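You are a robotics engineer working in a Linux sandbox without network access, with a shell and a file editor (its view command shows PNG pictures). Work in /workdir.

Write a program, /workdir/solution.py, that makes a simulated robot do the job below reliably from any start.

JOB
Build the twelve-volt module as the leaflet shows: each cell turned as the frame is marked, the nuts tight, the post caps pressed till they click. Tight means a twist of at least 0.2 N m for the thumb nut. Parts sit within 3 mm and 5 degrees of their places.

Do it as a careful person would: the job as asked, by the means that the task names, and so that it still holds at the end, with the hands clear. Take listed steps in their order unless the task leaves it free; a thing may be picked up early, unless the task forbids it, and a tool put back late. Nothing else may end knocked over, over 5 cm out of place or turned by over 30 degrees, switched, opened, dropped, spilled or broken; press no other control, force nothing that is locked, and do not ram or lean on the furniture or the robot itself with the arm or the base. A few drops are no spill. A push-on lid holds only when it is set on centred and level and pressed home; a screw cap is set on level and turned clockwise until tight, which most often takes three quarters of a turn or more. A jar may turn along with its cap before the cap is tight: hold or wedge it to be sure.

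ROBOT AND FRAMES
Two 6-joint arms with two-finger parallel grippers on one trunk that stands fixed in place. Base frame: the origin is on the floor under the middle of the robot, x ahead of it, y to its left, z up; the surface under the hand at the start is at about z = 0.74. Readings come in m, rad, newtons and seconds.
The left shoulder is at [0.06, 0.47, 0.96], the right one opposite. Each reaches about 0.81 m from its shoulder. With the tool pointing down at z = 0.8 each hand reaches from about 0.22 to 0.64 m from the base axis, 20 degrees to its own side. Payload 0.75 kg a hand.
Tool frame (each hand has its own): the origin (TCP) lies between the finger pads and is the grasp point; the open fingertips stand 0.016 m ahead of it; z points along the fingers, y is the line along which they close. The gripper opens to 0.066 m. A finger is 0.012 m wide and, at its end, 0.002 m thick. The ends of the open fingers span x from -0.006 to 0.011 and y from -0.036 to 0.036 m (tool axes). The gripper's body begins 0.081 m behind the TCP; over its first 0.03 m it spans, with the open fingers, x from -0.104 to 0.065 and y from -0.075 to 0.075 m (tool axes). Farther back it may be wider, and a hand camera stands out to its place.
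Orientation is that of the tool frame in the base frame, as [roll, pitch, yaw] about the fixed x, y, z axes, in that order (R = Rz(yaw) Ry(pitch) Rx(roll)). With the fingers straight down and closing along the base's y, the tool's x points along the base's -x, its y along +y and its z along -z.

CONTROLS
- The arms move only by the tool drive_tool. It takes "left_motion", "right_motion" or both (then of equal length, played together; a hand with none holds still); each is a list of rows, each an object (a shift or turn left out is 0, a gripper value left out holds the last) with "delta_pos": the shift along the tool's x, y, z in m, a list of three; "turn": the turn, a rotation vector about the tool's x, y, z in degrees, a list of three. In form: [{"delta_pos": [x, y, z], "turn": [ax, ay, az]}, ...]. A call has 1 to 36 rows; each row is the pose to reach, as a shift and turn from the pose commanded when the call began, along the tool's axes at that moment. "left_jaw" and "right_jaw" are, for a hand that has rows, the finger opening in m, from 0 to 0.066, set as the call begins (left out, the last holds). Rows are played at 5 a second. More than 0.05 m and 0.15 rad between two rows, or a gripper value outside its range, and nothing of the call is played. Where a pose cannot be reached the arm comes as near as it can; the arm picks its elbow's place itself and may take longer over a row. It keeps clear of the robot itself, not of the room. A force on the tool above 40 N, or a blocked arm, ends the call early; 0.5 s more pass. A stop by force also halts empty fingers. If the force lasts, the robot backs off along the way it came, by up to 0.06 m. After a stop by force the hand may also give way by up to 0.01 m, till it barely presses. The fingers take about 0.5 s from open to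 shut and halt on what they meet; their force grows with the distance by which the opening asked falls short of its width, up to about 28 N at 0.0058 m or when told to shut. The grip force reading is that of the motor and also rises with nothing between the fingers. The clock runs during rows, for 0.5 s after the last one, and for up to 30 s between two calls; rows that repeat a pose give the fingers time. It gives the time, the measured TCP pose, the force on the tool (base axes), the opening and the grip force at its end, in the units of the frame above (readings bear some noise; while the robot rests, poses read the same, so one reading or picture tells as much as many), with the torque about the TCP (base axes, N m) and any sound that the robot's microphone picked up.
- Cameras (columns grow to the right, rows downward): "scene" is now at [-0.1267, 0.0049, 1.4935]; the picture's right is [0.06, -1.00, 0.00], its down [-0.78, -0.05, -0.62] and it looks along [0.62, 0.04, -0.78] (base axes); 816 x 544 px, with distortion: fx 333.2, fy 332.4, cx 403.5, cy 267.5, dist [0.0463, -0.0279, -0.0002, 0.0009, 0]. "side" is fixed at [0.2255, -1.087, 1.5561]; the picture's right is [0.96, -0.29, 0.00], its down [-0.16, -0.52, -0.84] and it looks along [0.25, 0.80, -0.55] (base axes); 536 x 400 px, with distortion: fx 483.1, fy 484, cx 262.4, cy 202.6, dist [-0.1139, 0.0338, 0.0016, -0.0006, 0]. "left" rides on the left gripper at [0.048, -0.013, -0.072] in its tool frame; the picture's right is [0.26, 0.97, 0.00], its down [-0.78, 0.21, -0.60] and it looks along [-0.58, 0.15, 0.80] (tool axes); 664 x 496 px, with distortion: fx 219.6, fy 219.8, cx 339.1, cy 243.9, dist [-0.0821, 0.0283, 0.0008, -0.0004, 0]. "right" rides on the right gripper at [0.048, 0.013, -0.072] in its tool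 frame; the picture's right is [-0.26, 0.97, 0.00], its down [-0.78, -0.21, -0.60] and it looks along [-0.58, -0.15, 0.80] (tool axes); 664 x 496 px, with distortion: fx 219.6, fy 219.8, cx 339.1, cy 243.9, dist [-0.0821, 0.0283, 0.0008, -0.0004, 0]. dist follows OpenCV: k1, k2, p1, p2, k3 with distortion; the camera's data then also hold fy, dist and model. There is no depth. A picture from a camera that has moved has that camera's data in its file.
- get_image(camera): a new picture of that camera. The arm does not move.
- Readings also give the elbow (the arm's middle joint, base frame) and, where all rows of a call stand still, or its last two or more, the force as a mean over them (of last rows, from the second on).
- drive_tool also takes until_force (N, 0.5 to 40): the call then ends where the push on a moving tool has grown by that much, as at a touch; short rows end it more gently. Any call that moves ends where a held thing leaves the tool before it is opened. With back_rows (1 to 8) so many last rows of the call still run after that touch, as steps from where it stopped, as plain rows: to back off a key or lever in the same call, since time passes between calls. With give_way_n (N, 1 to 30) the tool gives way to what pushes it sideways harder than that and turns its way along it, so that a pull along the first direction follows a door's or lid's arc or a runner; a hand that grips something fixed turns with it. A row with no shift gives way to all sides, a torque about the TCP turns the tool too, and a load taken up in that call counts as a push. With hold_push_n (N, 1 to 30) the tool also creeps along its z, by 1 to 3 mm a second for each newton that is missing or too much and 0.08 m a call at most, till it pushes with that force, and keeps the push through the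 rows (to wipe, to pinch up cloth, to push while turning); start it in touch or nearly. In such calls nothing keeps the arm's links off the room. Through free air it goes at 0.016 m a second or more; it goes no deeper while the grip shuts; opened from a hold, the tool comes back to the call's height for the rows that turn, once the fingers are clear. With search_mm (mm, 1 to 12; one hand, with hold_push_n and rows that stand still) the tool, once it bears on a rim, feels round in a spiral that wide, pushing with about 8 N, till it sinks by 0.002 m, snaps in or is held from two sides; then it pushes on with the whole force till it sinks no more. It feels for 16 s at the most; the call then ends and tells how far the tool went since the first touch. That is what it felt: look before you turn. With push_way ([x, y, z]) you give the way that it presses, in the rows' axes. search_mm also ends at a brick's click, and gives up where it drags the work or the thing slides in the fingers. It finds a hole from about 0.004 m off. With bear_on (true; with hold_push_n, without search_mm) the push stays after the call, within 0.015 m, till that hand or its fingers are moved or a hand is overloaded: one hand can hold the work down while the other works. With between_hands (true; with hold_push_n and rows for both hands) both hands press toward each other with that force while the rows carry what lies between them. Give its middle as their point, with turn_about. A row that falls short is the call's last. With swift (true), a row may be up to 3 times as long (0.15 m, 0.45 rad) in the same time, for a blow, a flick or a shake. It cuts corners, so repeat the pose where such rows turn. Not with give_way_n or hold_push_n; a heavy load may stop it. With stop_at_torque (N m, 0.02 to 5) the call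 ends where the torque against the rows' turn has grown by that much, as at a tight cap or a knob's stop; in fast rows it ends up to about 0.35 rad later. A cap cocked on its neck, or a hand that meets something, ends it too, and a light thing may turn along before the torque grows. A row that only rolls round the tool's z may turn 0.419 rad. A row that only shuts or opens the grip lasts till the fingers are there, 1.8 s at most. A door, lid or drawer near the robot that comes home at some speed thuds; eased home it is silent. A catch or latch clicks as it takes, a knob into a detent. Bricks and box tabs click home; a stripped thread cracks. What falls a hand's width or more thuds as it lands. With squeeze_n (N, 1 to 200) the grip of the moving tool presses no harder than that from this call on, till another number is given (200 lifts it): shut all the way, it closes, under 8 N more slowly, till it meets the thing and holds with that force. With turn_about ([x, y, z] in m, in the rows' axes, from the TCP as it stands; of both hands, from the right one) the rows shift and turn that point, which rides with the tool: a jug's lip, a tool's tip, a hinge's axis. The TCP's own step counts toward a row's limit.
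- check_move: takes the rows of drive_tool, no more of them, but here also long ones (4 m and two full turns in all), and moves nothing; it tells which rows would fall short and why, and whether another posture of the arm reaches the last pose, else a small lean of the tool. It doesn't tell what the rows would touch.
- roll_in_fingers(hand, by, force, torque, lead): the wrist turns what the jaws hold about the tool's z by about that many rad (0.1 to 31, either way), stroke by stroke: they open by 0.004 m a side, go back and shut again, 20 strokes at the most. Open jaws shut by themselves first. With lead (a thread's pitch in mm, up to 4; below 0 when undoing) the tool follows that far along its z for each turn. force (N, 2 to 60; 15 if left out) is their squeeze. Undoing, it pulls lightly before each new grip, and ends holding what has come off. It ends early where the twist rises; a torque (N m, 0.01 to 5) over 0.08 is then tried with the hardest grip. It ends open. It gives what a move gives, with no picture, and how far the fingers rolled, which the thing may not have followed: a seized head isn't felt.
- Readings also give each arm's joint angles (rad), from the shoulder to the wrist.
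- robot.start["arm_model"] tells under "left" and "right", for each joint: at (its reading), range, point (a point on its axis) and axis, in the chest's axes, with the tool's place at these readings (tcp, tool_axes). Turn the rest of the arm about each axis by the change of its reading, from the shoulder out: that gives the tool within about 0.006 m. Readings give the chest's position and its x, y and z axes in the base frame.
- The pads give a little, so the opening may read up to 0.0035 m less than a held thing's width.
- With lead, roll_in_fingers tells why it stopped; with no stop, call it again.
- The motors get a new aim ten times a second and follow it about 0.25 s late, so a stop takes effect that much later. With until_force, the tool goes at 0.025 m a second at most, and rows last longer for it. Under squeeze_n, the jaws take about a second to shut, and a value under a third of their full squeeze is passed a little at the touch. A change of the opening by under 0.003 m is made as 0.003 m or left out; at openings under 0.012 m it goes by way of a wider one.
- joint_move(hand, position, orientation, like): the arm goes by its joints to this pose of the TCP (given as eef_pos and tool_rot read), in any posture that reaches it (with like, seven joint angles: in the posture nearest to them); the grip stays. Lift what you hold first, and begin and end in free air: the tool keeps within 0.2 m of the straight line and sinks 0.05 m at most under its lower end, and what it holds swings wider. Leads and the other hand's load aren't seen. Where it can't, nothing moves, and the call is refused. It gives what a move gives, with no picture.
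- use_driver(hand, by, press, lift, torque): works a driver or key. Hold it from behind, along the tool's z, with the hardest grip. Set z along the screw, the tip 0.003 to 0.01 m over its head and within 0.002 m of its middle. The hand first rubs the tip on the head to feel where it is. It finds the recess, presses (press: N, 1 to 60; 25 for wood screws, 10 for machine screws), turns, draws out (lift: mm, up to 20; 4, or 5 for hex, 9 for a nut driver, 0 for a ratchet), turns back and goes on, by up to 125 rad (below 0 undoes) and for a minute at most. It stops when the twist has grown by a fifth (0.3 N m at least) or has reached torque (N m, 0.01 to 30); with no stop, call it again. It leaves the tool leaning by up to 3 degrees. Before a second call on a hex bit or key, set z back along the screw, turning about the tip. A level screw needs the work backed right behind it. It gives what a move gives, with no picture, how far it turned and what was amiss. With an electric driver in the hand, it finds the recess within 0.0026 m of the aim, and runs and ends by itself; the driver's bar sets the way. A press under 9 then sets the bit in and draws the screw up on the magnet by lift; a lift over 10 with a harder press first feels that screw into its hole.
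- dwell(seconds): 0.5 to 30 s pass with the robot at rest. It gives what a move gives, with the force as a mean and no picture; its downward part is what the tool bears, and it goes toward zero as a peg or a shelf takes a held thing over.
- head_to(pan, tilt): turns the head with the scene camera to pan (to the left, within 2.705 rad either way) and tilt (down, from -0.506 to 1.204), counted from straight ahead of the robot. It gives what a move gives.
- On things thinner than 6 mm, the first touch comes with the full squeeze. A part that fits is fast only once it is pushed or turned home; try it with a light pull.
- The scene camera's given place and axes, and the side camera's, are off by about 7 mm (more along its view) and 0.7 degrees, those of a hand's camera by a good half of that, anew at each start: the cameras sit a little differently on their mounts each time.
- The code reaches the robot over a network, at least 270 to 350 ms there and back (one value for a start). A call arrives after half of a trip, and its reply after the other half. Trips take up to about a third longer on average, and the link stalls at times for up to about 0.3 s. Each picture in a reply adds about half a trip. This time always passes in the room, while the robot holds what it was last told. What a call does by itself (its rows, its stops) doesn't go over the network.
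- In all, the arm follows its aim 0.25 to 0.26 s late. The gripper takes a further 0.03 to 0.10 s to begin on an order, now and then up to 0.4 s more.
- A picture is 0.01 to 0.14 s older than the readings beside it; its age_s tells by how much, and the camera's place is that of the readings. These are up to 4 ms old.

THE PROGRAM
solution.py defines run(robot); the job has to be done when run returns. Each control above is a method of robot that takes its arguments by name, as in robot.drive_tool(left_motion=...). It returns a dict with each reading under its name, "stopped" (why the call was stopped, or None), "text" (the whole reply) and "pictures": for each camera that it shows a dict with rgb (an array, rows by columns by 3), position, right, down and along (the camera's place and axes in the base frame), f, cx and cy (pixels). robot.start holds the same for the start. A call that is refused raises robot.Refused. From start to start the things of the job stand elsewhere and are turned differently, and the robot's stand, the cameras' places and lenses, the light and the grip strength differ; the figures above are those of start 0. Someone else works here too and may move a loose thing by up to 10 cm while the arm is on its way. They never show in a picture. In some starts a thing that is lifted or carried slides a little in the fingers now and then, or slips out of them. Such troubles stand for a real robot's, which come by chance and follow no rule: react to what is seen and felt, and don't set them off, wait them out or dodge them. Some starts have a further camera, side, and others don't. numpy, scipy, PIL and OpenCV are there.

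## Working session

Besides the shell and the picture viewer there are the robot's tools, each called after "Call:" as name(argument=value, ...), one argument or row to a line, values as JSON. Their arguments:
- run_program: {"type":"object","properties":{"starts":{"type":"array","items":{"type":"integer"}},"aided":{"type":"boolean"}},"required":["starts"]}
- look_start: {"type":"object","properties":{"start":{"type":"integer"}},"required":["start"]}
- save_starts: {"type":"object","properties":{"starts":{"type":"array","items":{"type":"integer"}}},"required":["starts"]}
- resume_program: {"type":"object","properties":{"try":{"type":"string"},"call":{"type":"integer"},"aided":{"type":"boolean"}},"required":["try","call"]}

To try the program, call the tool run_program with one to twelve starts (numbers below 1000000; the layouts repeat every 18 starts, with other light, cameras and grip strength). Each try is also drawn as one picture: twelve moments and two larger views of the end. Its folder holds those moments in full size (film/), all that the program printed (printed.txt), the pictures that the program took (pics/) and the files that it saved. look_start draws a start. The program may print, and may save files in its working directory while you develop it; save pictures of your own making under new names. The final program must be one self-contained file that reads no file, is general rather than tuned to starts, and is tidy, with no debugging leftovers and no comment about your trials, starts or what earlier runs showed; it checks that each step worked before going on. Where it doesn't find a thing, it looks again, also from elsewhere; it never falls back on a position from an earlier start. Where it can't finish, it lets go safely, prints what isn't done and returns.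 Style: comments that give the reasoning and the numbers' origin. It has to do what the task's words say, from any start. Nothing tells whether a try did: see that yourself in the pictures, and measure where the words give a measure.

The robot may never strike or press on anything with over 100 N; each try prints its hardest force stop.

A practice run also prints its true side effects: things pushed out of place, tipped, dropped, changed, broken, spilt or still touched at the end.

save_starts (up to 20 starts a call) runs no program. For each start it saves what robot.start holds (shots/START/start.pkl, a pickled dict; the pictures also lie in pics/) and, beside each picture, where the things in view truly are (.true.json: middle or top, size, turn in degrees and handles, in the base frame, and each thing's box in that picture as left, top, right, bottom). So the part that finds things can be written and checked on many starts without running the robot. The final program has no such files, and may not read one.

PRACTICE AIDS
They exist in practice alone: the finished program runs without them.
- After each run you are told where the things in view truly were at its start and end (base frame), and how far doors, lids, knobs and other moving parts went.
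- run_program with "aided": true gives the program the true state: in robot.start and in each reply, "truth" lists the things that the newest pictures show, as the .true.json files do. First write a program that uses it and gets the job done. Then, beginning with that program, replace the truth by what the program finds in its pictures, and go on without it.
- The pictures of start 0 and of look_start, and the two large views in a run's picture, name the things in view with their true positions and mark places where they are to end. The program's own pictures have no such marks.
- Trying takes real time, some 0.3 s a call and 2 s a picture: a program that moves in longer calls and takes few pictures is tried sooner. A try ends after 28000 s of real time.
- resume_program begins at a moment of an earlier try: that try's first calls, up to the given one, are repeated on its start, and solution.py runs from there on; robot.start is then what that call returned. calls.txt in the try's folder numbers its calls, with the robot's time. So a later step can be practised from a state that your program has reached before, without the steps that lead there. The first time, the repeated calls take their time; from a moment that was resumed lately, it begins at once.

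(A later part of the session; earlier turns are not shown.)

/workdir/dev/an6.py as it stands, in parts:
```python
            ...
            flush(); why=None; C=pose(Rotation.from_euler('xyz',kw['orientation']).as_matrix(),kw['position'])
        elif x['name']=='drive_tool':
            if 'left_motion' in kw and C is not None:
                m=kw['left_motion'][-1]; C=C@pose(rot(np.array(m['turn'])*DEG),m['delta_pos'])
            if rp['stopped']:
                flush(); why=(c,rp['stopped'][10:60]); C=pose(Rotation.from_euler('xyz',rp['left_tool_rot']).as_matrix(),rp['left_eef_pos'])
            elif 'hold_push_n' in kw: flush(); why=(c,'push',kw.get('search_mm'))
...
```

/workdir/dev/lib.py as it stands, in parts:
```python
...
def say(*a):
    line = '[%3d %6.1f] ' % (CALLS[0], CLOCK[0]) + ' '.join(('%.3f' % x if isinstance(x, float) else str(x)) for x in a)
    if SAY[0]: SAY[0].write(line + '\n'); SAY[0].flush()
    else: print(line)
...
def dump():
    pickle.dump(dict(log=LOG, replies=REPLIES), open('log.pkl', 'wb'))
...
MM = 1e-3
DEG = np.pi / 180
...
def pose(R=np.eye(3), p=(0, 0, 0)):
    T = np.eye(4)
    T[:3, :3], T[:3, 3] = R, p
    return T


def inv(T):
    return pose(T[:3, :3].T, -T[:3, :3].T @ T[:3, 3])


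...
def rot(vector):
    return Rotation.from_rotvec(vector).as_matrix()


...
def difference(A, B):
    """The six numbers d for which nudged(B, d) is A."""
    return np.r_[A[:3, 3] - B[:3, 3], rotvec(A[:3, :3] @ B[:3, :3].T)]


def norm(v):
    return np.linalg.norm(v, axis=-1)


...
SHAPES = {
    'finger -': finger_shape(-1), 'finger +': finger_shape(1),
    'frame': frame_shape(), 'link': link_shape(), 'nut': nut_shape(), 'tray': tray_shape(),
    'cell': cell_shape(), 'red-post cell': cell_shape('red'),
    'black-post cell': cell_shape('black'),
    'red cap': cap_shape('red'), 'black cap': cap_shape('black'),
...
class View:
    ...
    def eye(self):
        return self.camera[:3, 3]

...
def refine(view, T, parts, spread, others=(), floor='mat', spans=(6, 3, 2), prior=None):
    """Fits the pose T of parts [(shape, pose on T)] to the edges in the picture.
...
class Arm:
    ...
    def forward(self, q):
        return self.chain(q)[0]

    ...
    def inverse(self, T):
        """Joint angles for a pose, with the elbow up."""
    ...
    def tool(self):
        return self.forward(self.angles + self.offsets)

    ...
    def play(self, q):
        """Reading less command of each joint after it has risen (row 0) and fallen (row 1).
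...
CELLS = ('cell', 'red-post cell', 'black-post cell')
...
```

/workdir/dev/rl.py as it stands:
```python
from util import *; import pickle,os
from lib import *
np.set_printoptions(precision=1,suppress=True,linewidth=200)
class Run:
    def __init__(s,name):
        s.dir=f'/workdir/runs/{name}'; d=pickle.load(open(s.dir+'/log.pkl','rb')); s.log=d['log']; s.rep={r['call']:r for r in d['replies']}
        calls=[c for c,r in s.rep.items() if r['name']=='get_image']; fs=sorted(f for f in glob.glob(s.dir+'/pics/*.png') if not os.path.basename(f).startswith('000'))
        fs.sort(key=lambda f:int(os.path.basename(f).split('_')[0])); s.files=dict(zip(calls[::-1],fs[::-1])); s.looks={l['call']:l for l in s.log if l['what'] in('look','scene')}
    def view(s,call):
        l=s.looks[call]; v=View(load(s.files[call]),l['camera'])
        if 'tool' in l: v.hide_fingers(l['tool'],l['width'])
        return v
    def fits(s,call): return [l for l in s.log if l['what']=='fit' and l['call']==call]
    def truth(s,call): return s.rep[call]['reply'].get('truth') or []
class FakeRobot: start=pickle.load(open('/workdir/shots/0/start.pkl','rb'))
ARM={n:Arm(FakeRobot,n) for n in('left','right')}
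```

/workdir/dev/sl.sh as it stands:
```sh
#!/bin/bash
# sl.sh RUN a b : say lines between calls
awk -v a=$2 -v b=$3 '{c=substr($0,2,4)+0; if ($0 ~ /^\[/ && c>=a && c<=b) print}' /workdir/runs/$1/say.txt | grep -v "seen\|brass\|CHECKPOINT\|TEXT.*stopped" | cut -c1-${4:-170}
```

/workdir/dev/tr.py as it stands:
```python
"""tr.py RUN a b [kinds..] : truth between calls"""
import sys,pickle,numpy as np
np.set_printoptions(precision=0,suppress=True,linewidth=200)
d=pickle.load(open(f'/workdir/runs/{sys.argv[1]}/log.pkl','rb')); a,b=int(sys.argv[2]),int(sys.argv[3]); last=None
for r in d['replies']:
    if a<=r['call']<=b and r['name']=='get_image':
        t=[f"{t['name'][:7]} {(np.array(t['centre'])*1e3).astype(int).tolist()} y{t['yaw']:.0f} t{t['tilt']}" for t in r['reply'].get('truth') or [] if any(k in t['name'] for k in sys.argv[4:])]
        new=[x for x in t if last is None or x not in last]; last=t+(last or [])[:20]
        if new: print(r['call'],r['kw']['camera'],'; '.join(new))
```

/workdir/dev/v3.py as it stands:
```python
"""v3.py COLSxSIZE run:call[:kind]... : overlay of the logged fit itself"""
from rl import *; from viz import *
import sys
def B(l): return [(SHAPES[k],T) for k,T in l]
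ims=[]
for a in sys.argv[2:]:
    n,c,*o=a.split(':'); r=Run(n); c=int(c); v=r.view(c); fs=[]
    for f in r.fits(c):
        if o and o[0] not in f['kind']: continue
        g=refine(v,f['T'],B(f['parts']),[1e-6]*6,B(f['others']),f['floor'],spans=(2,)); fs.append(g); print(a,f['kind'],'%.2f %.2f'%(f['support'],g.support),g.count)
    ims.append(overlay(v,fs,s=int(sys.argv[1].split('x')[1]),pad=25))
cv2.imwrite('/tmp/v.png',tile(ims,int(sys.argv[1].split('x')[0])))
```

```bash
cd /workdir/dev; cat > cl.py <<'E'
"""cl.py RUN a b [arm]: calls"""
from rl import *
import sys
r=Run(sys.argv[1]); h=sys.argv[4] if len(sys.argv)>4 else 'left'
for c in range(int(sys.argv[2]),int(sys.argv[3])+1):
    if c not in r.rep: continue
    x=r.rep[c]; rp=x['reply']; m=x['kw'].get(h+'_motion')
    if h+'_eef_pos' in rp: print(c,x['name'][:5],len(m or []),(np.array(m[-1]['delta_pos'])*1e3 if m else ''),{k.replace(h,''):(round(v,4) if isinstance(v,float) else v) for k,v in x['kw'].items() if 'motion' not in k and x['name']=='drive_tool'},np.array(rp[h+'_eef_pos'])*1e3,np.array(rp[h+'_tool_rot'])*57.3,rp[h+'_force'],rp[h+'_moment'][2],rp[h+'_width'],(rp['stopped'] or '')[10:60])
E
python3 cl.py 023_start6 384 396;  python3 cl.py 023_start6 59 68 right; python3 cl.py 023_start6 59 62 left;  python3 cl.py 023_start1 266 272
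```

```text
384 drive 5 [0. 0. 0.] {'_jaw': 0.031} [376.1 232.8 862.4] [-179.4   -0.6  127.3] [-1.0, 0.8, -1.4] -0.04 0.0308 
385 drive 7 [0. 0. 0.] {'stop_at_torque': 0.2, '_jaw': 0.0} [374.6 231.6 862.2] [-179.     0.5   59.6] [-2.8, 0.0, 0.3] 0.03 0.0232 
386 drive 5 [0. 0. 0.] {'_jaw': 0.031} [376.5 233.2 862.4] [-179.4   -0.6  126.9] [-1.6, 0.9, -1.0] -0.03 0.0312 
387 drive 7 [0. 0. 0.] {'stop_at_torque': 0.2, '_jaw': 0.0} [375.  232.2 862.4] [-179.     0.3   64.3] [-1.6, 2.0, 0.2] -0.22 0.0232  row 7 (left hand): the torque grew by the amount 
388 drive 1 [  0.    3.7 -10.3] {} [374.9 232.3 862.4] [-179.     0.2   64.7] [-0.5, 0.3, -8.8] -0.16 0.0232 
389 drive 5 [0. 0. 0.] {'_jaw': 0.031} [375.1 232.5 862.4] [-179.5   -0.6  128.2] [2.3, -0.2, -4.4] 0.04 0.0312 
390 drive 2 [0. 0. 0.] {'_jaw': 0.0} [375.3 232.5 862.7] [-179.5   -0.6  128.8] [-1.2, 0.2, -2.6] -0.07 0.0238 
391 drive 1 [0. 0. 0.] {} [375.1 232.4 862.8] [-179.3   -0.5  127.2] [-0.4, -2.4, -1.3] 0.38 0.0238 
392 drive 1 [ 0.1  0.2 -0.4] {} [375.3 232.4 862.6] [-179.3   -0.3  127.7] [6.2, -6.0, 1.2] -0.12 0.0238 
393 drive 2 [0. 0. 0.] {'_jaw': 0.0293} [375.6 232.7 862.9] [-179.3   -0.2  128. ] [3.0, -1.4, -4.5] -0.03 0.0288 
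394 drive 4 [ -2.4   0.2 -49.5] {} [377.8 231.4 912. ] [-179.8    1.4  128.3] [-0.1, -0.2, -5.5] 0.02 0.0288 
396 drive 6 [130.4  15.1 -25.5] {} [312.3 341.6 939.4] [-179.3   -1.5  158.6] [7.3, -3.4, -0.6] -0.02 0.0288 
59 drive 4 [ 7.7 -0.1 33.1] {} [544.9 -30.9 783.6] [-177.    25.8 -167.9] [-15.0, -15.0, 3.6] -0.02 0.0268 
60 drive 2 [0. 0. 0.] {'_jaw': 0.0} [545.1 -30.6 783.6] [-177.1   25.8 -167.9] [-11.5, -10.6, 2.8] -0.02 0.0106 
61 drive 36 [163.  131.4 -85.1] {} [368.5 -28.8 777.8] [-175.7   26.1 -170.9] [10.8, 20.1, -0.5] 0.0 0.0108  row 29 (right hand): the force on the tool passed
62 drive 1 [-10.4   4.2 -12.4] {} [367.2 -30.9 777.6] [-175.7   25.5 -171.3] [4.8, 11.7, -7.8] 0.07 0.0108 
63 drive 2 [0. 0. 0.] {'_jaw': 0.0274} [368.8 -31.9 782.4] [-175.5   25.6 -171.3] [4.3, 9.5, -4.3] 0.03 0.0278 
64 drive 7 [-27.5  -3.2 -93. ] {} [353.7 -36.7 874.4] [-175.9   25.7 -172.3] [-1.0, -2.1, -5.2] 0.1 0.0278 
66 drive 13 [  42.9 -310.3  -67.3] {} [ 320.9 -341.1  939. ] [-177.9    0.2 -154.1] [8.6, 4.7, -0.5] -0.03 0.0278 
67 drive 0  {'left_jaw': 0.0274} [ 319.6 -343.1  938.6] [-178.     0.  -154.3] [5.8, 3.5, -1.0] -0.03 0.0278 
59 drive 0  {} [280.7 397.8 808.9] [-180.     0.1  165.9] [1.4, -0.4, -5.2] -0.01 0.0378 
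60 drive 0  {'right_jaw': 0.0} [280.9 397.7 809.1] [180.    0.2 165.9] [2.2, -0.1, -4.8] 0.05 0.0378 
61 drive 0  {} [281.4 398.1 809.6] [179.9   0.3 166.1] [-1.9, 0.7, 0.5] 0.05 0.0378  row 29 (right hand): the force on the tool passed
62 drive 0  {} [281.6 397.9 809.7] [179.9   0.3 165.9] [-2.0, 1.6, 0.2] 0.05 0.0378 
266 drive 4 [ 3.7 -3.8 39.6] {} [320.4 -21.7 758.1] [178.8  -1.2  87.2] [1.4, -1.3, 2.4] -0.01 0.0348 
267 drive 2 [0. 0. 0.] {'_jaw': 0.0} [320.4 -21.7 757.7] [178.8  -1.1  87.4] [-0.3, 1.8, 6.0] -0.07 0.0178 
268 drive 16 [ 143.3  131.3 -136.4] {} [319.  -22.1 893.8] [179.   -1.1  87.8] [-2.0, 2.8, 0.0] -0.02 0.0  row 8 (left hand): the held thing left the tool; 
269 drive 1 [ -2.4   1.9 -17.3] {} [319.5 -23.1 895.9] [178.9  -0.9  87.8] [-1.9, 4.1, -5.6] 0.01 0.0 
270 drive 2 [0. 0. 0.] {'_jaw': 0.005} [320.1 -24.5 896.9] [178.7  -0.5  87.8] [7.1, -13.6, -0.2] -0.02 0.0059 
271 drive 8 [ -1.6   2.  -43. ] {} [320.2 -25.  958.9] [178.   1.  88.] [-8.3, 16.7, -4.4] 0.0 0.0059 
272 drive 12 [ -0.2   1.7 -64.3] {} [ 321.1  -26.9 1004.4] [176.9   2.9  88.2] [10.0, -20.1, 5.9] 0.05 0.0059 
```

```bash
cd /workdir/dev; cat > an7.py <<'E'
from rl import *
np.set_printoptions(precision=1)
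def P(rp,h='left'): return pose(Rotation.from_euler('xyz',rp[h+'_tool_rot']).as_matrix(),rp[h+'_eef_pos'])
for s in (1,3,5,6,7,8,9):
    r=Run(f'023_start{s}'); A=ARM['left']; A.held=None; Cs=None; seg=[]; why=None; fl={l['call']:l for l in r.log if l['what']=='follow' and l['arm']=='left'}
    def flush():
        if why and len(seg)>=10:
            S=np.array(seg); print(s,why[0],why[1][20:32],len(seg),'-mean play',why[2]*1e3,'| joint res',S[:,0].mean(0),'sd',S[:,0].std(0),'| base-D',S[:,1].mean(0)[:3],S[:,1].std(0)[:3],'| jointD',S[:,2].mean(0)[:3],S[:,2].std(0)[:3])
        seg.clear()
    for c,x in r.rep.items():
        kw=x['kw']; rp=x['reply']
        if x['name']=='joint_move' and kw['hand']=='left':
            flush(); why=None; Cs=None
        elif x['name']=='drive_tool':
            if 'left_motion' in kw and Cs is not None:
                m=kw['left_motion'][-1]; Cs=[C@pose(rot(np.array(m['turn'])*DEG),m['delta_pos']) for C in Cs]
            if rp['stopped']:
                flush(); q=A.inverse(P(rp)); dq=-A.play(q).mean(0); why=(c,rp['stopped'][10:60],dq); Cs=[P(rp),A.forward(q+dq)]
            elif 'hold_push_n' in kw: flush(); why=None
            l=fl.get(c)
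            if l and Cs is not None and l['free'] and (l['way'][:5]!=0).all() and not l['held'] in CELLS and not rp['stopped']:
                pl=np.where(l['way']>0,*A.play(l['q'])); k=[1e3,1e3,1e3,57,57,57]
                seg.append([(l['q']-A.inverse(Cs[0])-pl)*1e3, difference(A.forward(l['q']),A.forward(A.inverse(Cs[1])+pl))*k, difference(A.forward(l['q']),A.forward(A.inverse(Cs[0])+dq+pl))*k])
    flush()
E
python3 an7.py
```

```text
1 366 the torque g 13 -mean play [ -0.  -23.4  -5.9  -0.   -0.7  -0. ] | joint res [  1.3  -6.7 -24.4   5.6   4.5 -33.9] sd [ 6.8 14.  27.5  6.1 13.1  5.5] | base-D [ 2.5 -1.6 -3. ] [3.6 2.5 2.6] | jointD [ 3.2 -1.1 -3.5] [4.7 2.  2.5]
1 546 the torque g 11 -mean play [ -0.  -21.8  -5.7  -0.   -0.7  -0. ] | joint res [  3.9 -11.3 -17.5   4.9   7.3 -27.9] sd [ 5.8 10.4 16.8  5.1 10.   5.3] | base-D [ 2.3  0.8 -2. ] [3.2 1.3 1.1] | jointD [ 2.7  1.  -2.2] [3.8 1.3 1. ]
1 646 the torque g 12 -mean play [ -0.  -23.3  -5.9  -0.   -0.7  -0. ] | joint res [  3.  -12.3 -17.2   1.    4.6 -29.7] sd [ 5.8 14.5 27.4  5.3 14.2  4.5] | base-D [ 1.1  0.2 -3. ] [3.3 2.2 0.9] | jointD [ 1.8  0.2 -3.2] [4.2 1.9 0.9]
3 338 the torque g 18 -mean play [ -0.  -21.6  -5.7  -0.   -0.7  -0. ] | joint res [  4.3  -1.3 -32.4   4.7   8.5 -35.7] sd [ 7.4 18.1 32.5  5.5 17.2  6.5] | base-D [ 3.8 -1.6 -2.9] [3.9 1.7 1.2] | jointD [ 4.8 -1.  -3.4] [5.1 1.3 1.6]
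3 440 the torque g 12 -mean play [ -0.  -22.9  -5.9  -0.   -0.7  -0. ] | joint res [ -1.3  -8.5 -22.8   5.6   8.3 -26.5] sd [ 6.2 10.4 19.5  5.2  9.7  6.4] | base-D [ 0.6 -1.7 -2.2] [2.6 0.8 1.3] | jointD [ 1.6 -1.1 -2.8] [3.8 0.8 1.3]
3 530 the torque g 10 -mean play [ -0.  -20.4  -5.5  -0.   -0.7  -0. ] | joint res [  5.3  -6.9 -17.7  -2.8   6.6 -26.7] sd [ 4.7  9.4 19.8  4.7  9.   5.4] | base-D [ 1.4  0.2 -3.2] [3.5 1.  2. ] | jointD [ 2.   0.3 -3.3] [4.3 1.  1.9]
5 314 the torque g 17 -mean play [ -0.  -25.1  -6.2  -0.   -0.7  -0. ] | joint res [ -2.1  -9.4 -23.4  -5.2   9.6 -17. ] sd [ 7.1 10.9 21.8  9.7 13.7 21.9] | base-D [-0.  -1.4 -2.9] [2.9 1.6 1.3] | jointD [ 0.8 -0.6 -3. ] [3.4 1.7 1.3]
5 411 the torque g 16 -mean play [ -0.  -25.8  -6.3  -0.   -0.7  -0. ] | joint res [ -3.2 -13.3 -17.2   8.9   6.7 -32.3] sd [ 7.   8.3 18.2 18.4  9.7 11.8] | base-D [-0.4 -0.4 -2.6] [3.7 1.6 1. ] | jointD [ 0.   0.1 -3.1] [4.4 1.7 1. ]
5 499 the torque g 13 -mean play [ -0.  -22.8  -5.9  -0.   -0.7  -0. ] | joint res [ -1.6 -10.1 -17.7   4.5   6.9 -29.6] sd [ 6.5 10.5 18.1  4.5 10.3  6. ] | base-D [ 0.4 -1.  -2.9] [2.6 1.7 2. ] | jointD [ 0.9 -0.6 -3.1] [3.3 1.7 2. ]
5 610 the torque g 12 -mean play [ -0.  -23.8  -6.   -0.   -0.7  -0. ] | joint res [  0.5 -15.5  -9.6   4.3   2.1  -8.6] sd [2.2 4.7 5.6 6.5 4.6 3.1] | base-D [-0.3  0.7 -3.2] [0.7 1.  1.7] | jointD [ 0.7  1.  -3.6] [1.6 1.3 1.6]
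5 804 the torque g 11 -mean play [ -0.  -27.8  -6.5  -0.   -0.7  -0. ] | joint res [ -7.8 -29.2  14.6 -14.8 -11.6 -19.8] sd [4.2 1.2 4.3 8.4 3.6 5.4] | base-D [-5.7 -0.7 -2.6] [2.  0.8 0.7] | jointD [-7.3 -2.1 -4.1] [2.5 1.8 0.5]
6 61 : the force  54 -mean play [ -0.  -11.6  -3.7  -0.   -0.7  -0. ] | joint res [-2.1 -7.1 -5.3  3.   1.9 -0.3] sd [2.6 3.7 8.5 4.6 5.5 4.5] | base-D [-1.3 -0.6 -1.8] [1.  1.1 1.7] | jointD [-0.5  0.  -1.8] [0.9 1.4 1.6]
7 420 the torque g 11 -mean play [ -0.  -22.1  -5.7  -0.   -0.7  -0. ] | joint res [  1.8 -10.5 -16.4   4.9   3.3 -16.5] sd [ 2.6  7.1 11.5  5.7  6.5  4. ] | base-D [ 1.3 -0.4 -2.5] [1.4 1.  0.9] | jointD [ 2.2  0.2 -2.9] [2.4 0.9 1.2]
7 604 the torque g 15 -mean play [ -0.  -20.3  -5.4  -0.   -0.7  -0. ] | joint res [  0.2 -16.8  -6.4   2.5  -1.3 -15.2] sd [5.2 5.9 3.5 5.8 5.3 6.3] | base-D [ 0.2  0.  -1.3] [2.1 2.5 2.7] | jointD [ 0.6  0.2 -1.3] [2.3 2.5 2.7]
7 727 the torque g 16 -mean play [ -0.  -21.6  -5.6  -0.   -0.7  -0. ] | joint res [  2.4 -13.6 -10.2   0.4   2.7 -22. ] sd [ 4.3  7.5 13.1  4.4  7.4  4.1] | base-D [ 0.4  0.9 -3. ] [2.1 1.3 1.3] | jointD [ 0.8  0.9 -3. ] [2.9 1.2 1.1]
8 122  the force o 24 -mean play [ -0.  -18.5  -5.3  -0.   -0.7  -0. ] | joint res [ -0.5 -10.1  -8.7   2.9   3.   -0.9] sd [1.7 3.6 5.4 3.6 5.1 4.3] | base-D [-1.1 -0.3 -3.1] [0.8 0.9 1.3] | jointD [ 0.   0.5 -3.4] [0.8 1.5 2. ]
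8 580 the torque g 13 -mean play [ -0.  -22.3  -5.8  -0.   -0.7  -0. ] | joint res [ -3.5 -12.1 -13.    3.4   0.7 -29.8] sd [ 6.3  8.1 13.7  4.1  6.9  6.1] | base-D [-0.1 -1.8 -2.4] [2.4 0.7 0.8] | jointD [ 0.3 -1.3 -2.9] [3.3 0.9 0.8]
8 672 the torque g 13 -mean play [ -0.  -19.6  -5.4  -0.   -0.7  -0. ] | joint res [  5.6 -11.1 -14.7  -3.6   3.8 -13.5] sd [ 3.1  6.8 12.1  4.6  6.5  2.6] | base-D [ 1.3  0.1 -1.8] [1.9 0.7 1. ] | jointD [ 2.2  0.4 -1.8] [2.7 0.8 0.9]
8 765 the torque g 13 -mean play [ -0.  -21.1  -5.6  -0.   -0.7  -0. ] | joint res [  4.2 -13.  -10.7  -2.2   5.2 -16.9] sd [ 3.5  7.1 11.1  4.6  6.8  3.6] | base-D [ 0.5  1.5 -2.8] [1.9 1.  1.3] | jointD [ 0.9  1.4 -2.8] [2.6 1.1 1.1]
9 62 : the force  59 -mean play [ -0.  -15.5  -4.1  -0.   -0.7  -0. ] | joint res [ -1.1 -12.4  -3.3   4.5   1.5   0.2] sd [2.3 3.9 7.8 6.1 5.7 5. ] | base-D [-1.3 -0.2 -1.1] [1.1 0.9 1.6] | jointD [-0.4  0.8 -1.8] [1.2 1.2 1.7]
9 396 the torque g 15 -mean play [ -0.  -22.   -5.7  -0.   -0.7  -0. ] | joint res [  0.3 -11.9 -11.5   1.    0.9 -24.9] sd [ 4.7  7.  12.7  3.5  7.4  5.3] | base-D [ 0.4 -0.3 -3.1] [1.8 1.2 1.1] | jointD [ 0.7 -0.1 -3.3] [2.3 1.1 1. ]
9 493 the torque g 10 -mean play [ -0.  -23.4  -5.9  -0.   -0.7  -0. ] | joint res [ -1.6 -10.6 -12.2   5.    1.2 -30.9] sd [ 5.7  8.7 14.3  4.4  7.2  5.3] | base-D [ 0.1 -0.6 -4. ] [2.3 1.4 2.6] | jointD [ 0.5 -0.2 -4.5] [3.2 1.3 2.3]
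9 581 the torque g 11 -mean play [ -0.  -20.9  -5.6  -0.   -0.7  -0. ] | joint res [  3.  -13.3 -10.6   2.3   4.3 -21.2] sd [ 4.1  6.9 10.8  4.2  6.2  4.3] | base-D [ 0.9  1.  -2.3] [2.3 0.9 1.7] | jointD [ 1.3  1.2 -2.4] [2.9 1.  1.7]
9 685 the torque g 11 -mean play [ -0.  -22.5  -5.8  -0.   -0.7  -0. ] | joint res [  2.5 -14.5  -9.9  -2.3   3.7 -26.3] sd [ 4.5 10.  20.2  4.5  8.8  4.1] | base-D [-0.4  0.7 -3.2] [2.8 2.  1.4] | jointD [ 0.1  0.7 -3.3] [3.7 1.8 1.2]
9 780 the torque g 29 -mean play [ -0.  -24.9  -6.1  -0.   -0.7  -0. ] | joint res [  3.7 -14.  -18.5   2.5   4.5 -33.2] sd [ 6.3  8.8 18.2  4.6  9.8  5.4] | base-D [ 2.3  0.4 -2.4] [2.8 2.8 2. ] | jointD [ 2.7  0.6 -2.5] [3.2 2.6 1.9]
9 916 the torque g 10 -mean play [ -0.  -26.4  -6.3  -0.   -0.7  -0. ] | joint res [ -6.7 -22.5   0.9 -11.4  -4.9 -10.3] sd [4.9 3.8 3.1 9.6 2.5 4.6] | base-D [-2.4 -0.8 -2. ] [1.2 1.  2.5] | jointD [-3.7 -1.9 -3.1] [1.9 1.8 1.9]
```

```bash
cd /workdir/dev; cat > an8.py <<'E'
import re,glob,sys,numpy as np,collections
np.set_printoptions(precision=1,suppress=True,linewidth=200)
D=collections.defaultdict(list)
for d in sorted(glob.glob(f'/workdir/runs/{sys.argv[1]}*')):
    first=True
    for l in open(d+'/say.txt'):
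        if 'shut' in l: first=True
        m=re.match(r'\[ *(\d+).*held (.*?) ([\d.]+) (\d+) \[(.*)\]',l)
        if m:
            k=m.group(2).split()[-1]; D[k,first].append((d.split('start')[-1],int(m.group(1)),float(m.group(3)),np.array(m.group(5).split(),float))); first=False
for k,v in sorted(D.items()):
    X=np.array([x[3] for x in v]); S=np.array([x[2] for x in v]); med=np.median(X,0); mad=1.48*np.median(np.abs(X-med),0)
    print(k,len(v),'med',med,'mad',mad,'support',np.percentile(S,[0,5,50]))
    for s,c,sup,x in v:
        if (np.abs(x-med)>np.maximum(4*mad,[2.5,1.5,2.5,1.5,3,1.5])).any(): print('     ',s,c,sup,x)
E
python3 an8.py 023
```

```text
('cap', False) 56 med [-0.   0.   0.  -0.1  0.   0. ] mad [0.1 0.1 0.2 0.2 0.3 0. ] support [0.8 0.8 0.9]
('cap', True) 40 med [-0.7  0.   1.1 -0.1  0.8  0. ] mad [0.7 0.2 0.8 0.2 0.5 0. ] support [0.8 0.8 1. ]
      10 52 0.884 [ -1.6   0.4   0.9  -2.5 -12.4   1.1]
      9 40 0.825 [ -2.2   0.2  -0.6  -2.2 -11.5   0.8]
('cell', False) 121 med [ 0.  0. -0.  0.  0.  0.] mad [0.2 0.2 0.1 0.1 0.1 0. ] support [0.3 0.6 0.9]
      10 178 0.919 [ 0.7 -2.5 -0.4  1.6  0.4 -0.2]
      10 182 0.813 [ 0.5 -2.1 -0.4  1.5  0.4 -0.1]
      10 243 0.606 [ 3.1 -0.6 -0.5  0.5  2.  -0.2]
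      10 245 0.491 [ 3.3 -0.7 -1.3  0.5  2.1 -0.1]
      10 249 0.484 [ 2.6  0.  -1.2 -0.1  1.6 -0.1]
      10 255 0.271 [-7.5 -0.1 -0.1  0.  -6.   0.4]
      10 257 0.262 [-3.7  0.  -1.3  0.  -3.5  0.1]
      10 259 0.275 [-4.5  0.  -0.8  0.  -3.9  0.1]
      8 194 0.802 [-3.  -0.1  0.8  0.1 -1.8  0.1]
      8 227 0.821 [ 2.7 -0.  -0.5 -0.   1.7 -0.1]
      8 233 0.887 [-5.2  0.3  1.  -0.2 -3.2  0.2]
      8 235 0.827 [ 2.9  0.  -0.6 -0.   1.8 -0.1]
      8 259 0.796 [-3.6  0.6  0.4 -0.4 -2.2  0.3]
      8 272 0.919 [-20.9  -0.3   0.6   0.1 -16.6   0.3]
      8 296 0.776 [-3.2  0.3  0.  -0.2 -2.2  0.2]
('cell', True) 60 med [-0.3  0.   0.3 -0.1 -0.3  0. ] mad [0.4 0.2 0.3 0.2 0.3 0.2] support [0.7 0.8 0.9]
      1 176 0.722 [ 0.3  0.   3.5 -0.1  0.3 -0.2]
      11 87 0.918 [ 1.2  0.1  6.3 -0.1  0.8 -0.1]
      11 124 0.96 [-0.1 -0.3  3.   0.1 -0.1 -0. ]
      7 127 0.952 [-0.1 -0.2  4.7  0.1  0.8  0. ]
('link', False) 76 med [ 0.  -0.  -0.1  0.1  0.1 -0. ] mad [0.2 0.1 0.3 0.3 0.4 0.1] support [0.5 0.8 0.8]
      4 249 0.543 [ 0.2  1.3  1.6 -0.6  4.8 -4. ]
      7 280 0.838 [ 0.6 -0.2  0.6 -0.1  3.3 -0.1]
('link', True) 61 med [-0.2  0.  -0.1  0.2  0.6 -0.1] mad [0.6 0.1 0.9 0.4 1.  0.3] support [0.8 0.8 0.9]
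('nut', False) 166 med [ 0.1  0.  -0.   0.   0.1  0. ] mad [0.2 0.1 0.4 0.2 0.5 0. ] support [0.8 0.8 0.9]
      9 435 0.824 [ 0.1 -0.2 -2.  -0.3 -3.1 -0. ]
      9 437 0.946 [ 0.2  0.1  1.9  0.6  3.7 -0. ]
('nut', True) 111 med [-0.3  0.   0.6  0.   1.2  0. ] mad [0.4 0.1 0.6 0.3 0.5 0. ] support [0.8 0.9 1. ]
```

```bash
cd /workdir/dev; ./sl.sh 023_start8 222 300 170 | grep -v "learn\|direct"| cut -c1-200; python3 tr.py 023_start8 220 300 module cell post; python3 v3.py 3x2 023_start8:233:cell 023_start8:235:cell 023_start8:259:cell 023_start8:265:cell 023_start10:178:cell 023_start10:182:cell
```

```text
[222  427.9]    shut 0.034 21.200
[225  439.6]    held cell 0.836 159 [-1.13 -0.03  0.76  0.04 -1.18 -0.1 ]
[225  439.6]    line up [-3.04 -0.22 21.42 -0.13  1.4   0.21]
[227  441.6]    held cell 0.821 162 [ 2.74 -0.02 -0.54 -0.01  1.7  -0.11]
[227  441.6]    line up [ 1.39 -0.3  -0.16 -0.23 -1.36  0.26]
[229  443.6]    held cell 0.802 162 [ 0.45 -0.32 -0.11  0.22  0.26 -0.05]
[229  443.6]    line up [ 1.5  -1.33  1.38 -0.28 -0.5   0.22]
[231  445.4]    held cell 0.683 161 [ 1.76 -0.24 -0.25  0.2   1.09 -0.02]
[231  445.4]    line up [ 1.65 -0.81  1.09  0.02 -1.16  0.16]
[233  447.2]    held cell 0.887 159 [-5.2   0.28  0.98 -0.2  -3.19  0.17]
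[233  447.2]    line up [-5.78 -0.63 -0.24 -0.11  3.1  -0.07]
[235  449.4]    held cell 0.827 162 [ 2.88  0.03 -0.55 -0.03  1.76 -0.13]
[235  449.4]    line up [ 1.78  0.78  0.75 -0.33 -2.05 -0.  ]
[237  453.3]    in 31.106 [1.9, 0.2, -0.2] 0.034
[238  455.3]    down 0.245 [1.6, -0.4, 12.8] 0.034
[238  455.3]    found [0.93 0.64 0.25]
[242  459.5]    focus 0.832 161 [-0.07  0.24  0.3 ]
[242  459.5]    inspect cell 0.851 161 [ 0.57  1.3   0.27  0.91 -0.33  0.1 ]
[242  459.5] take black-post cell [518.29 361.72 740.  ]
[251  475.7]    at grasp black-post cell [-0.7  -0.   -0.53  0.05  0.35 -0.17]
[252  477.1]    shut 0.034 20.700
[255  487.5]    held black-post cell 0.820 167 [ 1.59 -0.03  0.18 -0.05  0.62 -0.3 ]
[255  487.5]    line up [ 1.35 -0.56 23.86 -0.57 -0.62  0.19]
[257  489.5]    held black-post cell 0.714 168 [ 2.08 -0.48 -0.3   0.3   1.25 -0.15]
[257  489.5]    line up [ 1.8  -0.29  0.08 -0.16 -1.32  0.16]
[259  491.5]    held black-post cell 0.796 167 [-3.57  0.6   0.42 -0.39 -2.25  0.26]
[259  491.5]    line up [-4.28 -0.85  0.58 -0.48  2.32 -0.18]
[261  493.9]    held black-post cell 0.814 167 [ 1.97 -0.26 -0.13  0.18  1.32 -0.14]
[261  493.9]    line up [ 1.89  0.03  0.56 -0.22 -1.27  0.  ]
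[263  496.1]    held black-post cell 0.683 167 [ 2.13 -0.3  -0.48  0.17  1.21 -0.09]
[263  496.1]    line up [ 1.76 -0.16  0.86 -0.36 -1.18  0.2 ]
[265  497.9]    held black-post cell 0.571 168 [ 2.02 -0.1  -0.37  0.15  1.46  0.04]
[265  497.9]    line up [ 2.02 -1.74  1.43 -0.6  -1.8   0.12]
[267  501.4]    in 34.076 [2.1, -0.4, 3.0] 0.034
[268  504.6] STOPPED drive_tool stopped in row 2 (left hand): it sank and bears again, or is held from two sides; the commanded pose is now the measured one
[268  504.6]    searched 28.343
[269  506.8]    down 17.442 [6.4, -1.0, 5.4] 0.034
[269  506.8] SETBACK Setback('the black-post cell does not go down on its seat')
[272  517.9]    held black-post cell 0.919 148 [-20.87  -0.28   0.55   0.14 -16.55   0.34]
[273  522.2]    set down black-post cell [ 0.6  -2.52 -0.34 -0.26 -0.24 -0.13]
[284  540.9] take black-post cell [522.93 362.98 740.  ]
[290  554.8]    at grasp black-post cell [-0.19  0.57  0.2  -0.17 -0.05 -0.17]
[291  556.2]    shut 0.034 20.900
[294  566.8]    held black-post cell 0.805 169 [ 1.6   0.    0.18 -0.05  0.8  -0.17]
[294  566.8]    line up [ 2.51  2.37 23.6  -0.3  -0.61 -0.13]
[296  568.9]    held black-post cell 0.776 165 [-3.2   0.3   0.03 -0.23 -2.17  0.19]
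[296  568.9]    line up [-4.3   1.75 -1.02  0.06  2.47 -0.24]
[298  571.3]    held black-post cell 0.852 169 [ 1.88 -0.12 -0.05  0.08  1.24 -0.11]
[298  571.3]    line up [ 2.49 -1.83  3.81 -0.58 -1.6  -0.15]
[300  573.5]    held black-post cell 0.752 165 [-1.84  0.25 -0.01 -0.16 -1.24  0.06]
[300  573.5]    line up [-3.41 -0.21  0.02 -0.18  1.5  -0.13]
220 left module  [367, 177, 762] y-97 t0; red-pos [384, 244, 802] y-97 t0; two-stu [513, 220, 790] y83 t0; two-stu [378, 198, 799] y83 t0; black-p [514, 363, 793] y-105 t0; red pos [315, 361, 753] y-83 t0; black p [275, 401, 753] y-148 t0
225 left two-stu [371, 152, 865] y-97 t0
227 left two-stu [371, 152, 842] y-97 t1
229 left two-stu [372, 151, 844] y-97 t0
231 left two-stu [371, 151, 843] y-97 t1
233 left two-stu [369, 151, 843] y-98 t2
235 left two-stu [371, 153, 843] y-98 t1
242 left two-stu [371, 153, 799] y-98 t0
255 left black-p [366, 106, 870] y83 t1
257 left black-p [364, 106, 846] y82 t1
259 left black-p [363, 106, 847] y82 t2
261 left black-p [365, 107, 847] y82 t1
263 left black-p [364, 107, 847] y82 t1
265 left black-p [363, 105, 847] y82 t2
272 left black-p [523, 359, 826] y-105 t19
284 scene black-p [514, 359, 793] y-105 t0
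294 left black-p [367, 109, 870] y82 t0
296 left black-p [364, 108, 845] y82 t1
298 left black-p [366, 105, 850] y82 t2
300 left black-p [364, 106, 846] y82 t1
023_start8:233:cell cell 0.89 0.88 159
023_start8:235:cell cell 0.83 0.83 162
023_start8:259:cell black-post cell 0.80 0.81 167
023_start8:265:cell black-post cell 0.57 0.57 168
023_start10:178:cell red-post cell 0.92 0.91 160
023_start10:182:cell red-post cell 0.81 0.79 164
```

View /tmp/v.png

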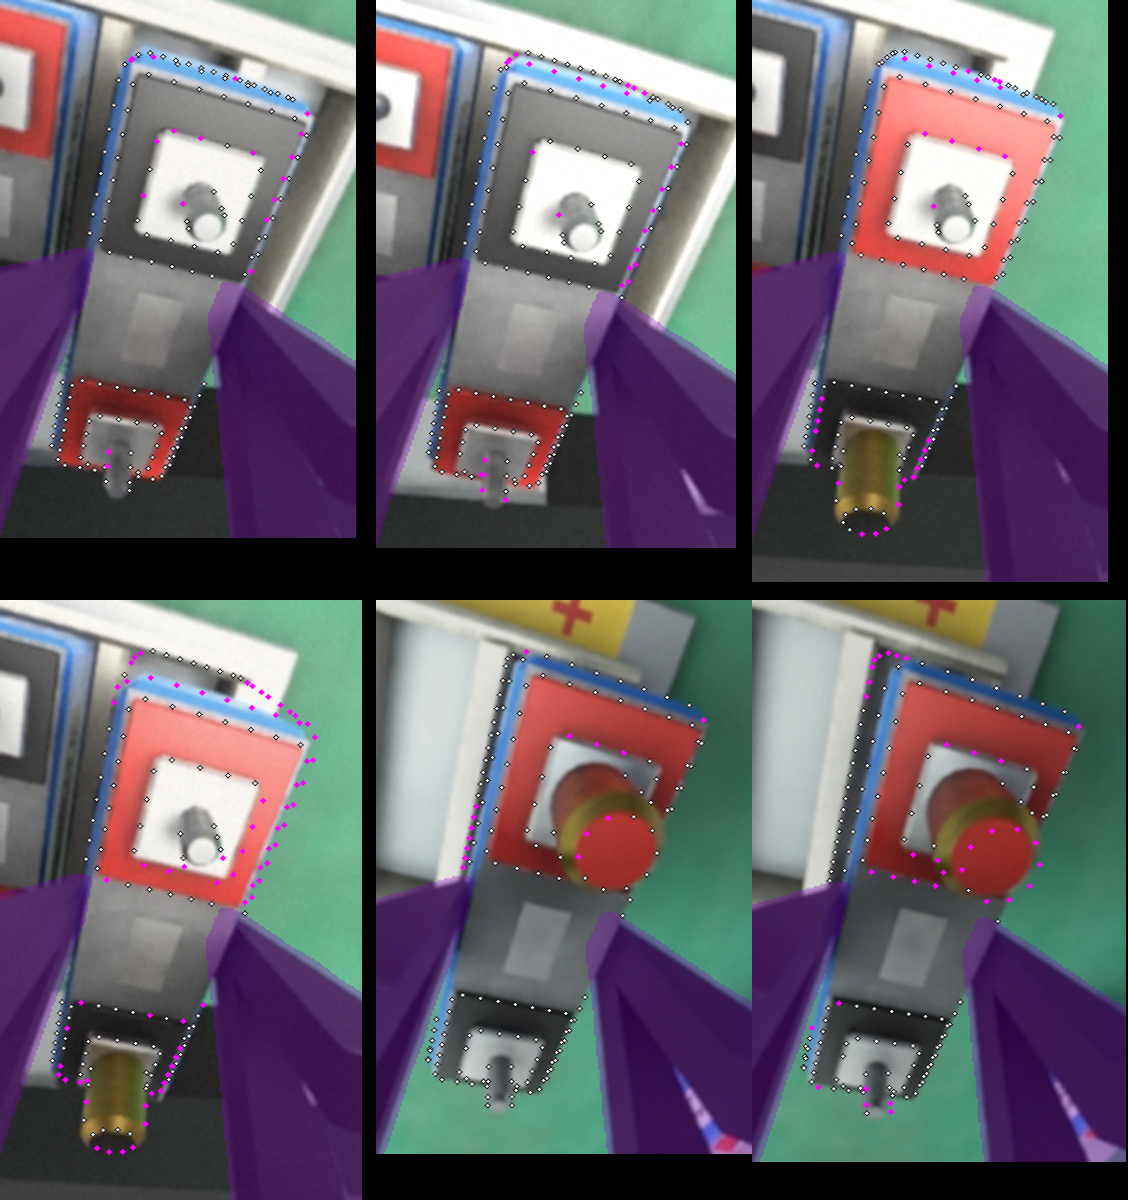

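```bash
cd /workdir/dev; cat > an9.py <<'E'
from rl import *
import copy,sys
def B(l): return [(SHAPES[k],T) for k,T in l]
def upper(s):
    u=copy.copy(s); k=s.points[:,2]>70*MM; u.points,u.tangents=s.points[k],s.tangents[k]; return u
U={k:upper(SHAPES[k]) for k in CELLS}
out=[]
for s in range(1,13):
    r=Run(f'023_start{s}'); anchor=None; lastc=-9
    for f in r.log:
        if f['what']=='fit' and f.get('held') and 'cell' in f['kind']:
            c=f['call']; v=r.view(c); tool=r.looks[c]['tool']; 
            # camera as used
            v.camera=r.looks[c]['camera']
            if c-lastc>3: anchor=inv(tool)@f['prior']; grp=c
            lastc=c; axes=np.kron(np.eye(2),tool[:3,:3]); row=[]
            for sp in ((2.5,.5,2.5,1,4,1),(2.5,.5,2.5,.4,1.5,.5)):
                sp=np.array(sp)*np.repeat([MM,DEG],3)
                g=refine(v,tool@anchor,[(U[f['kind']],np.eye(4))],axes@np.diag(sp**2)@axes.T,B(f['others']),spans=(12,6,3,2))
                row.append(np.r_[g.support,difference(inv(tool)@g.T,anchor)*np.repeat([1e3,57.3],3)])
            out.append((s,grp,c,row))
pickle.dump(out,open('/tmp/an9.pkl','wb'))
for k in (0,1):
    X=np.array([o[3][k] for o in out if not(o[0]==10 and o[2]>230) and not (o[0]==8 and o[2]==272)])
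    print('med',np.median(X,0).round(2),'sd',X.std(0).round(2).tolist(),'min',X.min(0).round(2).tolist(),'max',X.max(0).round(2).tolist())
for o in out:
    if o[0] in(8,10) and o[2]>170 and o[2]<275: print(o[:3],o[3][0].round(2),o[3][1].round(2))
E
python3 an9.py
```

```text
med [ 0.9 -0.2 -0.   0.2 -0.1 -0.2  0. ] sd [0.05, 0.57, 0.32, 0.73, 0.23, 0.32, 0.19] min [0.7, -0.98, -1.07, -0.31, -1.01, -0.7, -0.76] max [0.96, 1.54, 1.42, 6.32, 0.73, 0.79, 0.46]
med [ 0.9 -0.2 -0.   0.2 -0.1 -0.2  0. ] sd [0.05, 0.56, 0.24, 0.73, 0.18, 0.31, 0.19] min [0.68, -0.96, -0.89, -0.32, -0.62, -0.68, -0.74] max [0.96, 1.56, 0.93, 6.32, 0.6, 0.79, 0.45]
(8, 188, 188) [ 0.8  0.9 -0.   0.2 -0.1  0.   0.2] [ 0.8  0.9 -0.   0.2 -0.   0.   0.2]
(8, 188, 190) [ 0.8  1.1 -0.1  0.2  0.   0.1  0.2] [ 0.8  1.1 -0.1  0.2  0.   0.1  0.2]
(8, 188, 192) [ 0.8  1.5 -0.1  0.1 -0.1  0.4  0.2] [ 0.8  1.5 -0.1  0.1 -0.   0.3  0.2]
(8, 188, 194) [ 0.8  1.  -0.1  0.2  0.   0.1  0.3] [ 0.8  1.  -0.1  0.2  0.   0.1  0.2]
(8, 188, 196) [ 0.9  1.5 -0.1  0.1 -0.1  0.4  0.2] [ 0.9  1.6 -0.1  0.1 -0.   0.4  0.2]
(8, 188, 198) [ 0.9  1.2 -0.1  0.2  0.   0.2  0.2] [ 0.9  1.2 -0.1  0.2  0.   0.2  0.2]
(8, 225, 225) [ 0.9 -0.2  0.1  0.6 -0.1 -0.6 -0.1] [ 0.9 -0.2  0.1  0.6 -0.1 -0.6 -0.1]
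(8, 225, 227) [ 0.9  0.2  0.   0.6 -0.  -0.3 -0.1] [ 0.9  0.3  0.   0.5 -0.  -0.3 -0.1]
(8, 225, 229) [ 0.9 -0.1  0.1  0.6 -0.  -0.5 -0.1] [ 0.9 -0.   0.1  0.6 -0.  -0.5 -0.1]
(8, 225, 231) [ 0.9 -0.   0.1  0.6 -0.  -0.5 -0.2] [ 0.9 -0.   0.1  0.6 -0.  -0.5 -0.2]
(8, 225, 233) [ 0.9 -0.1  0.1  0.5 -0.1 -0.5 -0.2] [ 0.9 -0.1  0.1  0.5 -0.  -0.5 -0.2]
(8, 225, 235) [ 0.8  0.3 -0.   0.6  0.  -0.3 -0.1] [ 0.8  0.3  0.   0.6  0.  -0.2 -0.1]
(8, 255, 255) [ 0.8  0.9  0.2  0.2 -0.2  0.2 -0.3] [ 0.8  0.9  0.1  0.2 -0.2  0.2 -0.3]
(8, 255, 257) [ 0.8  0.7  0.1  0.3 -0.1 -0.  -0.2] [ 0.8  0.7  0.   0.3 -0.1  0.  -0.2]
(8, 255, 259) [ 0.8  0.6  0.2  0.3 -0.2 -0.  -0.2] [ 0.8  0.6  0.1  0.3 -0.1 -0.  -0.2]
(8, 255, 261) [ 0.8  0.6  0.1  0.3 -0.2 -0.  -0.2] [ 0.8  0.6  0.1  0.3 -0.1 -0.  -0.2]
(8, 255, 263) [ 0.8  0.7  0.1  0.3 -0.1  0.  -0.2] [ 0.8  0.7  0.   0.3 -0.1  0.  -0.2]
(8, 255, 265) [ 0.8  0.6  0.1  0.3 -0.2 -0.1 -0.2] [ 0.8  0.6  0.1  0.2 -0.1 -0.1 -0.2]
(8, 272, 272) [  0.9 -20.9  -0.2   0.5   0.1 -16.7   0.3] [  0.9 -19.8  -0.3   0.8   0.2 -15.8   0.2]
(10, 176, 176) [ 1.   0.8 -0.7  0.4  0.5  0.2 -0. ] [ 0.9  0.8 -0.6  0.4  0.5  0.1 -0.1]
(10, 176, 178) [ 0.9  1.1 -1.1  0.1  0.7  0.3 -0.1] [ 0.9  1.1 -0.9  0.1  0.6  0.3 -0.1]
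(10, 176, 180) [ 1.   0.9 -1.1  0.2  0.7  0.2 -0.1] [ 0.9  0.9 -0.9  0.2  0.6  0.2 -0.1]
(10, 176, 182) [ 0.9  1.  -1.1  0.2  0.7  0.3 -0.1] [ 0.9  1.  -0.9  0.2  0.6  0.2 -0.1]
(10, 176, 184) [ 0.9  1.  -1.1  0.2  0.7  0.3 -0.1] [ 0.9  1.  -0.9  0.2  0.6  0.2 -0.1]
(10, 176, 186) [ 0.9  1.  -1.   0.2  0.7  0.2 -0.1] [ 0.9  1.  -0.8  0.2  0.6  0.2 -0.1]
(10, 191, 191) [ 0.7  0.7  1.4  0.1 -1.   0.5  0.2] [ 0.7  0.4  0.9  0.1 -0.6  0.3  0.3]
(10, 239, 239) [ 0.8 -0.1 -0.1  1.   0.  -0.3 -0.3] [ 0.8 -0.  -0.1  1.  -0.  -0.3 -0.3]
(10, 239, 241) [ 0.7  1.  -0.1  0.5 -0.1  0.2 -0.3] [ 0.7  1.  -0.1  0.6 -0.1  0.2 -0.3]
(10, 239, 243) [ 0.8  0.3 -0.1  0.8 -0.  -0.1 -0.3] [ 0.8  0.3 -0.1  0.8 -0.  -0.1 -0.3]
(10, 239, 245) [ 0.7  0.3  0.   0.8 -0.1 -0.1 -0.3] [ 0.7  0.3 -0.   0.8 -0.1 -0.1 -0.3]
(10, 239, 247) [ 0.7  0.4  0.   0.8 -0.1 -0.1 -0.3] [ 0.7  0.4 -0.   0.8 -0.1 -0.1 -0.3]
(10, 239, 249) [ 0.7  0.3  0.   0.7 -0.1 -0.2 -0.3] [ 0.7  0.3 -0.   0.7 -0.1 -0.2 -0.3]
(10, 255, 255) [ 0.3 -2.3  0.1 -1.7 -0.1 -2.5  0.3] [ 0.3 -1.5 -0.  -2.   0.  -1.9  0.2]
(10, 255, 257) [ 0.3 -3.9  0.1 -1.  -0.  -3.5  0.1] [ 0.3 -1.3 -0.1 -2.   0.1 -1.8  0.1]
(10, 255, 259) [ 0.3 -3.  -0.1 -1.4  0.1 -3.   0.1] [ 0.3 -1.9 -0.  -1.8  0.  -2.2  0.2]
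```

```bash
cd /workdir/dev; cat > mv.py <<'E'
"""mv.py RUNPREFIX: things whose true place changed while no hand was at them"""
from rl import *
import sys
for d in sorted(glob.glob(f'/workdir/runs/{sys.argv[1]}*'),key=lambda d:int(d.split('start')[-1])):
    r=Run(d.split('/')[-1]); seen={}; hands=[]; out=[]
    for c,x in r.rep.items():
        rp=x['reply']
        for h in('left','right'):
            if h+'_eef_pos' in rp: hands.append((c,np.array(rp[h+'_eef_pos'])))
        if x['name']=='get_image':
            for t in rp.get('truth') or []:
                key=t.get('id',t['name']); p=np.array(t['centre']); L=seen.setdefault(key,[])
                if L and min(norm(p-q) for _,q in L)>0.008:
                    # new place: was a hand near it before?
                    near=min(norm(h-p) for cc,h in hands) if hands else 1
                    n=len({tuple(np.round(q,2)) for cc,q in L if cc==L[0][0]})
                    if near>(0.06 if 'cell' in key or 'frame' in key else 0.03) and c>L[0][0]:
                        cc,q=min(L[::-1],key=lambda z:norm(p-z[1])); out.append(f"{c} {key} {(q*1e3).astype(int)}@{cc}->{(p*1e3).astype(int)}")
                L.append((c,p))
    print(d.split('/')[-1],' | '.join(out))
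E
python3 mv.py 023; cat > an10.py <<'E'
import re,glob,sys,numpy as np,collections
np.set_printoptions(precision=2,suppress=True,linewidth=200)
D=collections.defaultdict(list)
for d in sorted(glob.glob(f'/workdir/runs/{sys.argv[1]}*')):
    for l in open(d+'/say.txt'):
        m=re.match(r'\[ *(\d+).*inspect (.*?) ([\d.]+) (\d+) \[(.*)\]',l)
        if m: D[m.group(2).split()[-1]].append(np.r_[float(m.group(3)),int(m.group(4)),np.array(m.group(5).split(),float)])
for k,v in D.items():
    X=np.array(v); print(k,len(X)); print(np.percentile(X,[0,50,100],axis=0))
E
python3 an10.py 023; grep -h "press" ../runs/023*/say.txt | awk '{print $4,$3}' | grep -o "^[0-9]* \|press [0-9]*" | sort | uniq -c; grep -h "press " ../runs/023*/say.txt | sed 's/.*press //' | cut -c1-2 | sort | uniq -c
```

```text
023_start1 
023_start2 
023_start3 43 module frame [519  40 762]@38->[545  89 762]
023_start4 
023_start5 35 black post cap [395 158 753]@33->[403 237 753]
023_start6 
023_start7 
023_start8 428 thumb nut [317 -18 749]@426->[320  35 749]
023_start9 
023_start10 231 red-post cell [532 274 796]@191->[497 267 764]
023_start11 67 black post cap [384 -19 753]@62->[358  68 753]
023_start12 
cell 40
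[[  0.8  154.    -1.67  -1.86   0.01  -1.28  -1.33  -0.06]
 [  0.88 161.    -0.03   0.     0.13  -0.01   0.01   0.05]
 [  0.97 177.     2.16   1.39   0.77   0.94   1.1    0.24]]
link 30
[[ 0.79 84.   -1.12 -1.77  0.07 -1.04 -1.62 -0.75]
 [ 0.86 89.    0.89 -0.77  1.45 -0.07 -0.27 -0.04]
 [ 0.97 99.    1.67  0.37  2.54  1.13  0.95  0.52]]
nut 53
[[ 0.67 37.   -1.04 -1.25 -0.76 -2.42 -0.99 -0.04]
 [ 0.8  43.   -0.08 -0.11  1.06 -0.17  0.52  0.  ]
 [ 0.88 52.    0.8   0.95  3.57  2.33  2.77  0.03]]
cap 32
[[ 0.63 32.   -0.83 -1.2  -2.04  0.07  0.08 -0.01]
 [ 0.87 60.5  -0.1   0.08  1.27  0.56  0.47  0.  ]
 [ 0.93 76.    0.35  0.92  4.13  1.85  1.52  0.01]]
     16 14 
      4 22 
     16 14
      4 22
```

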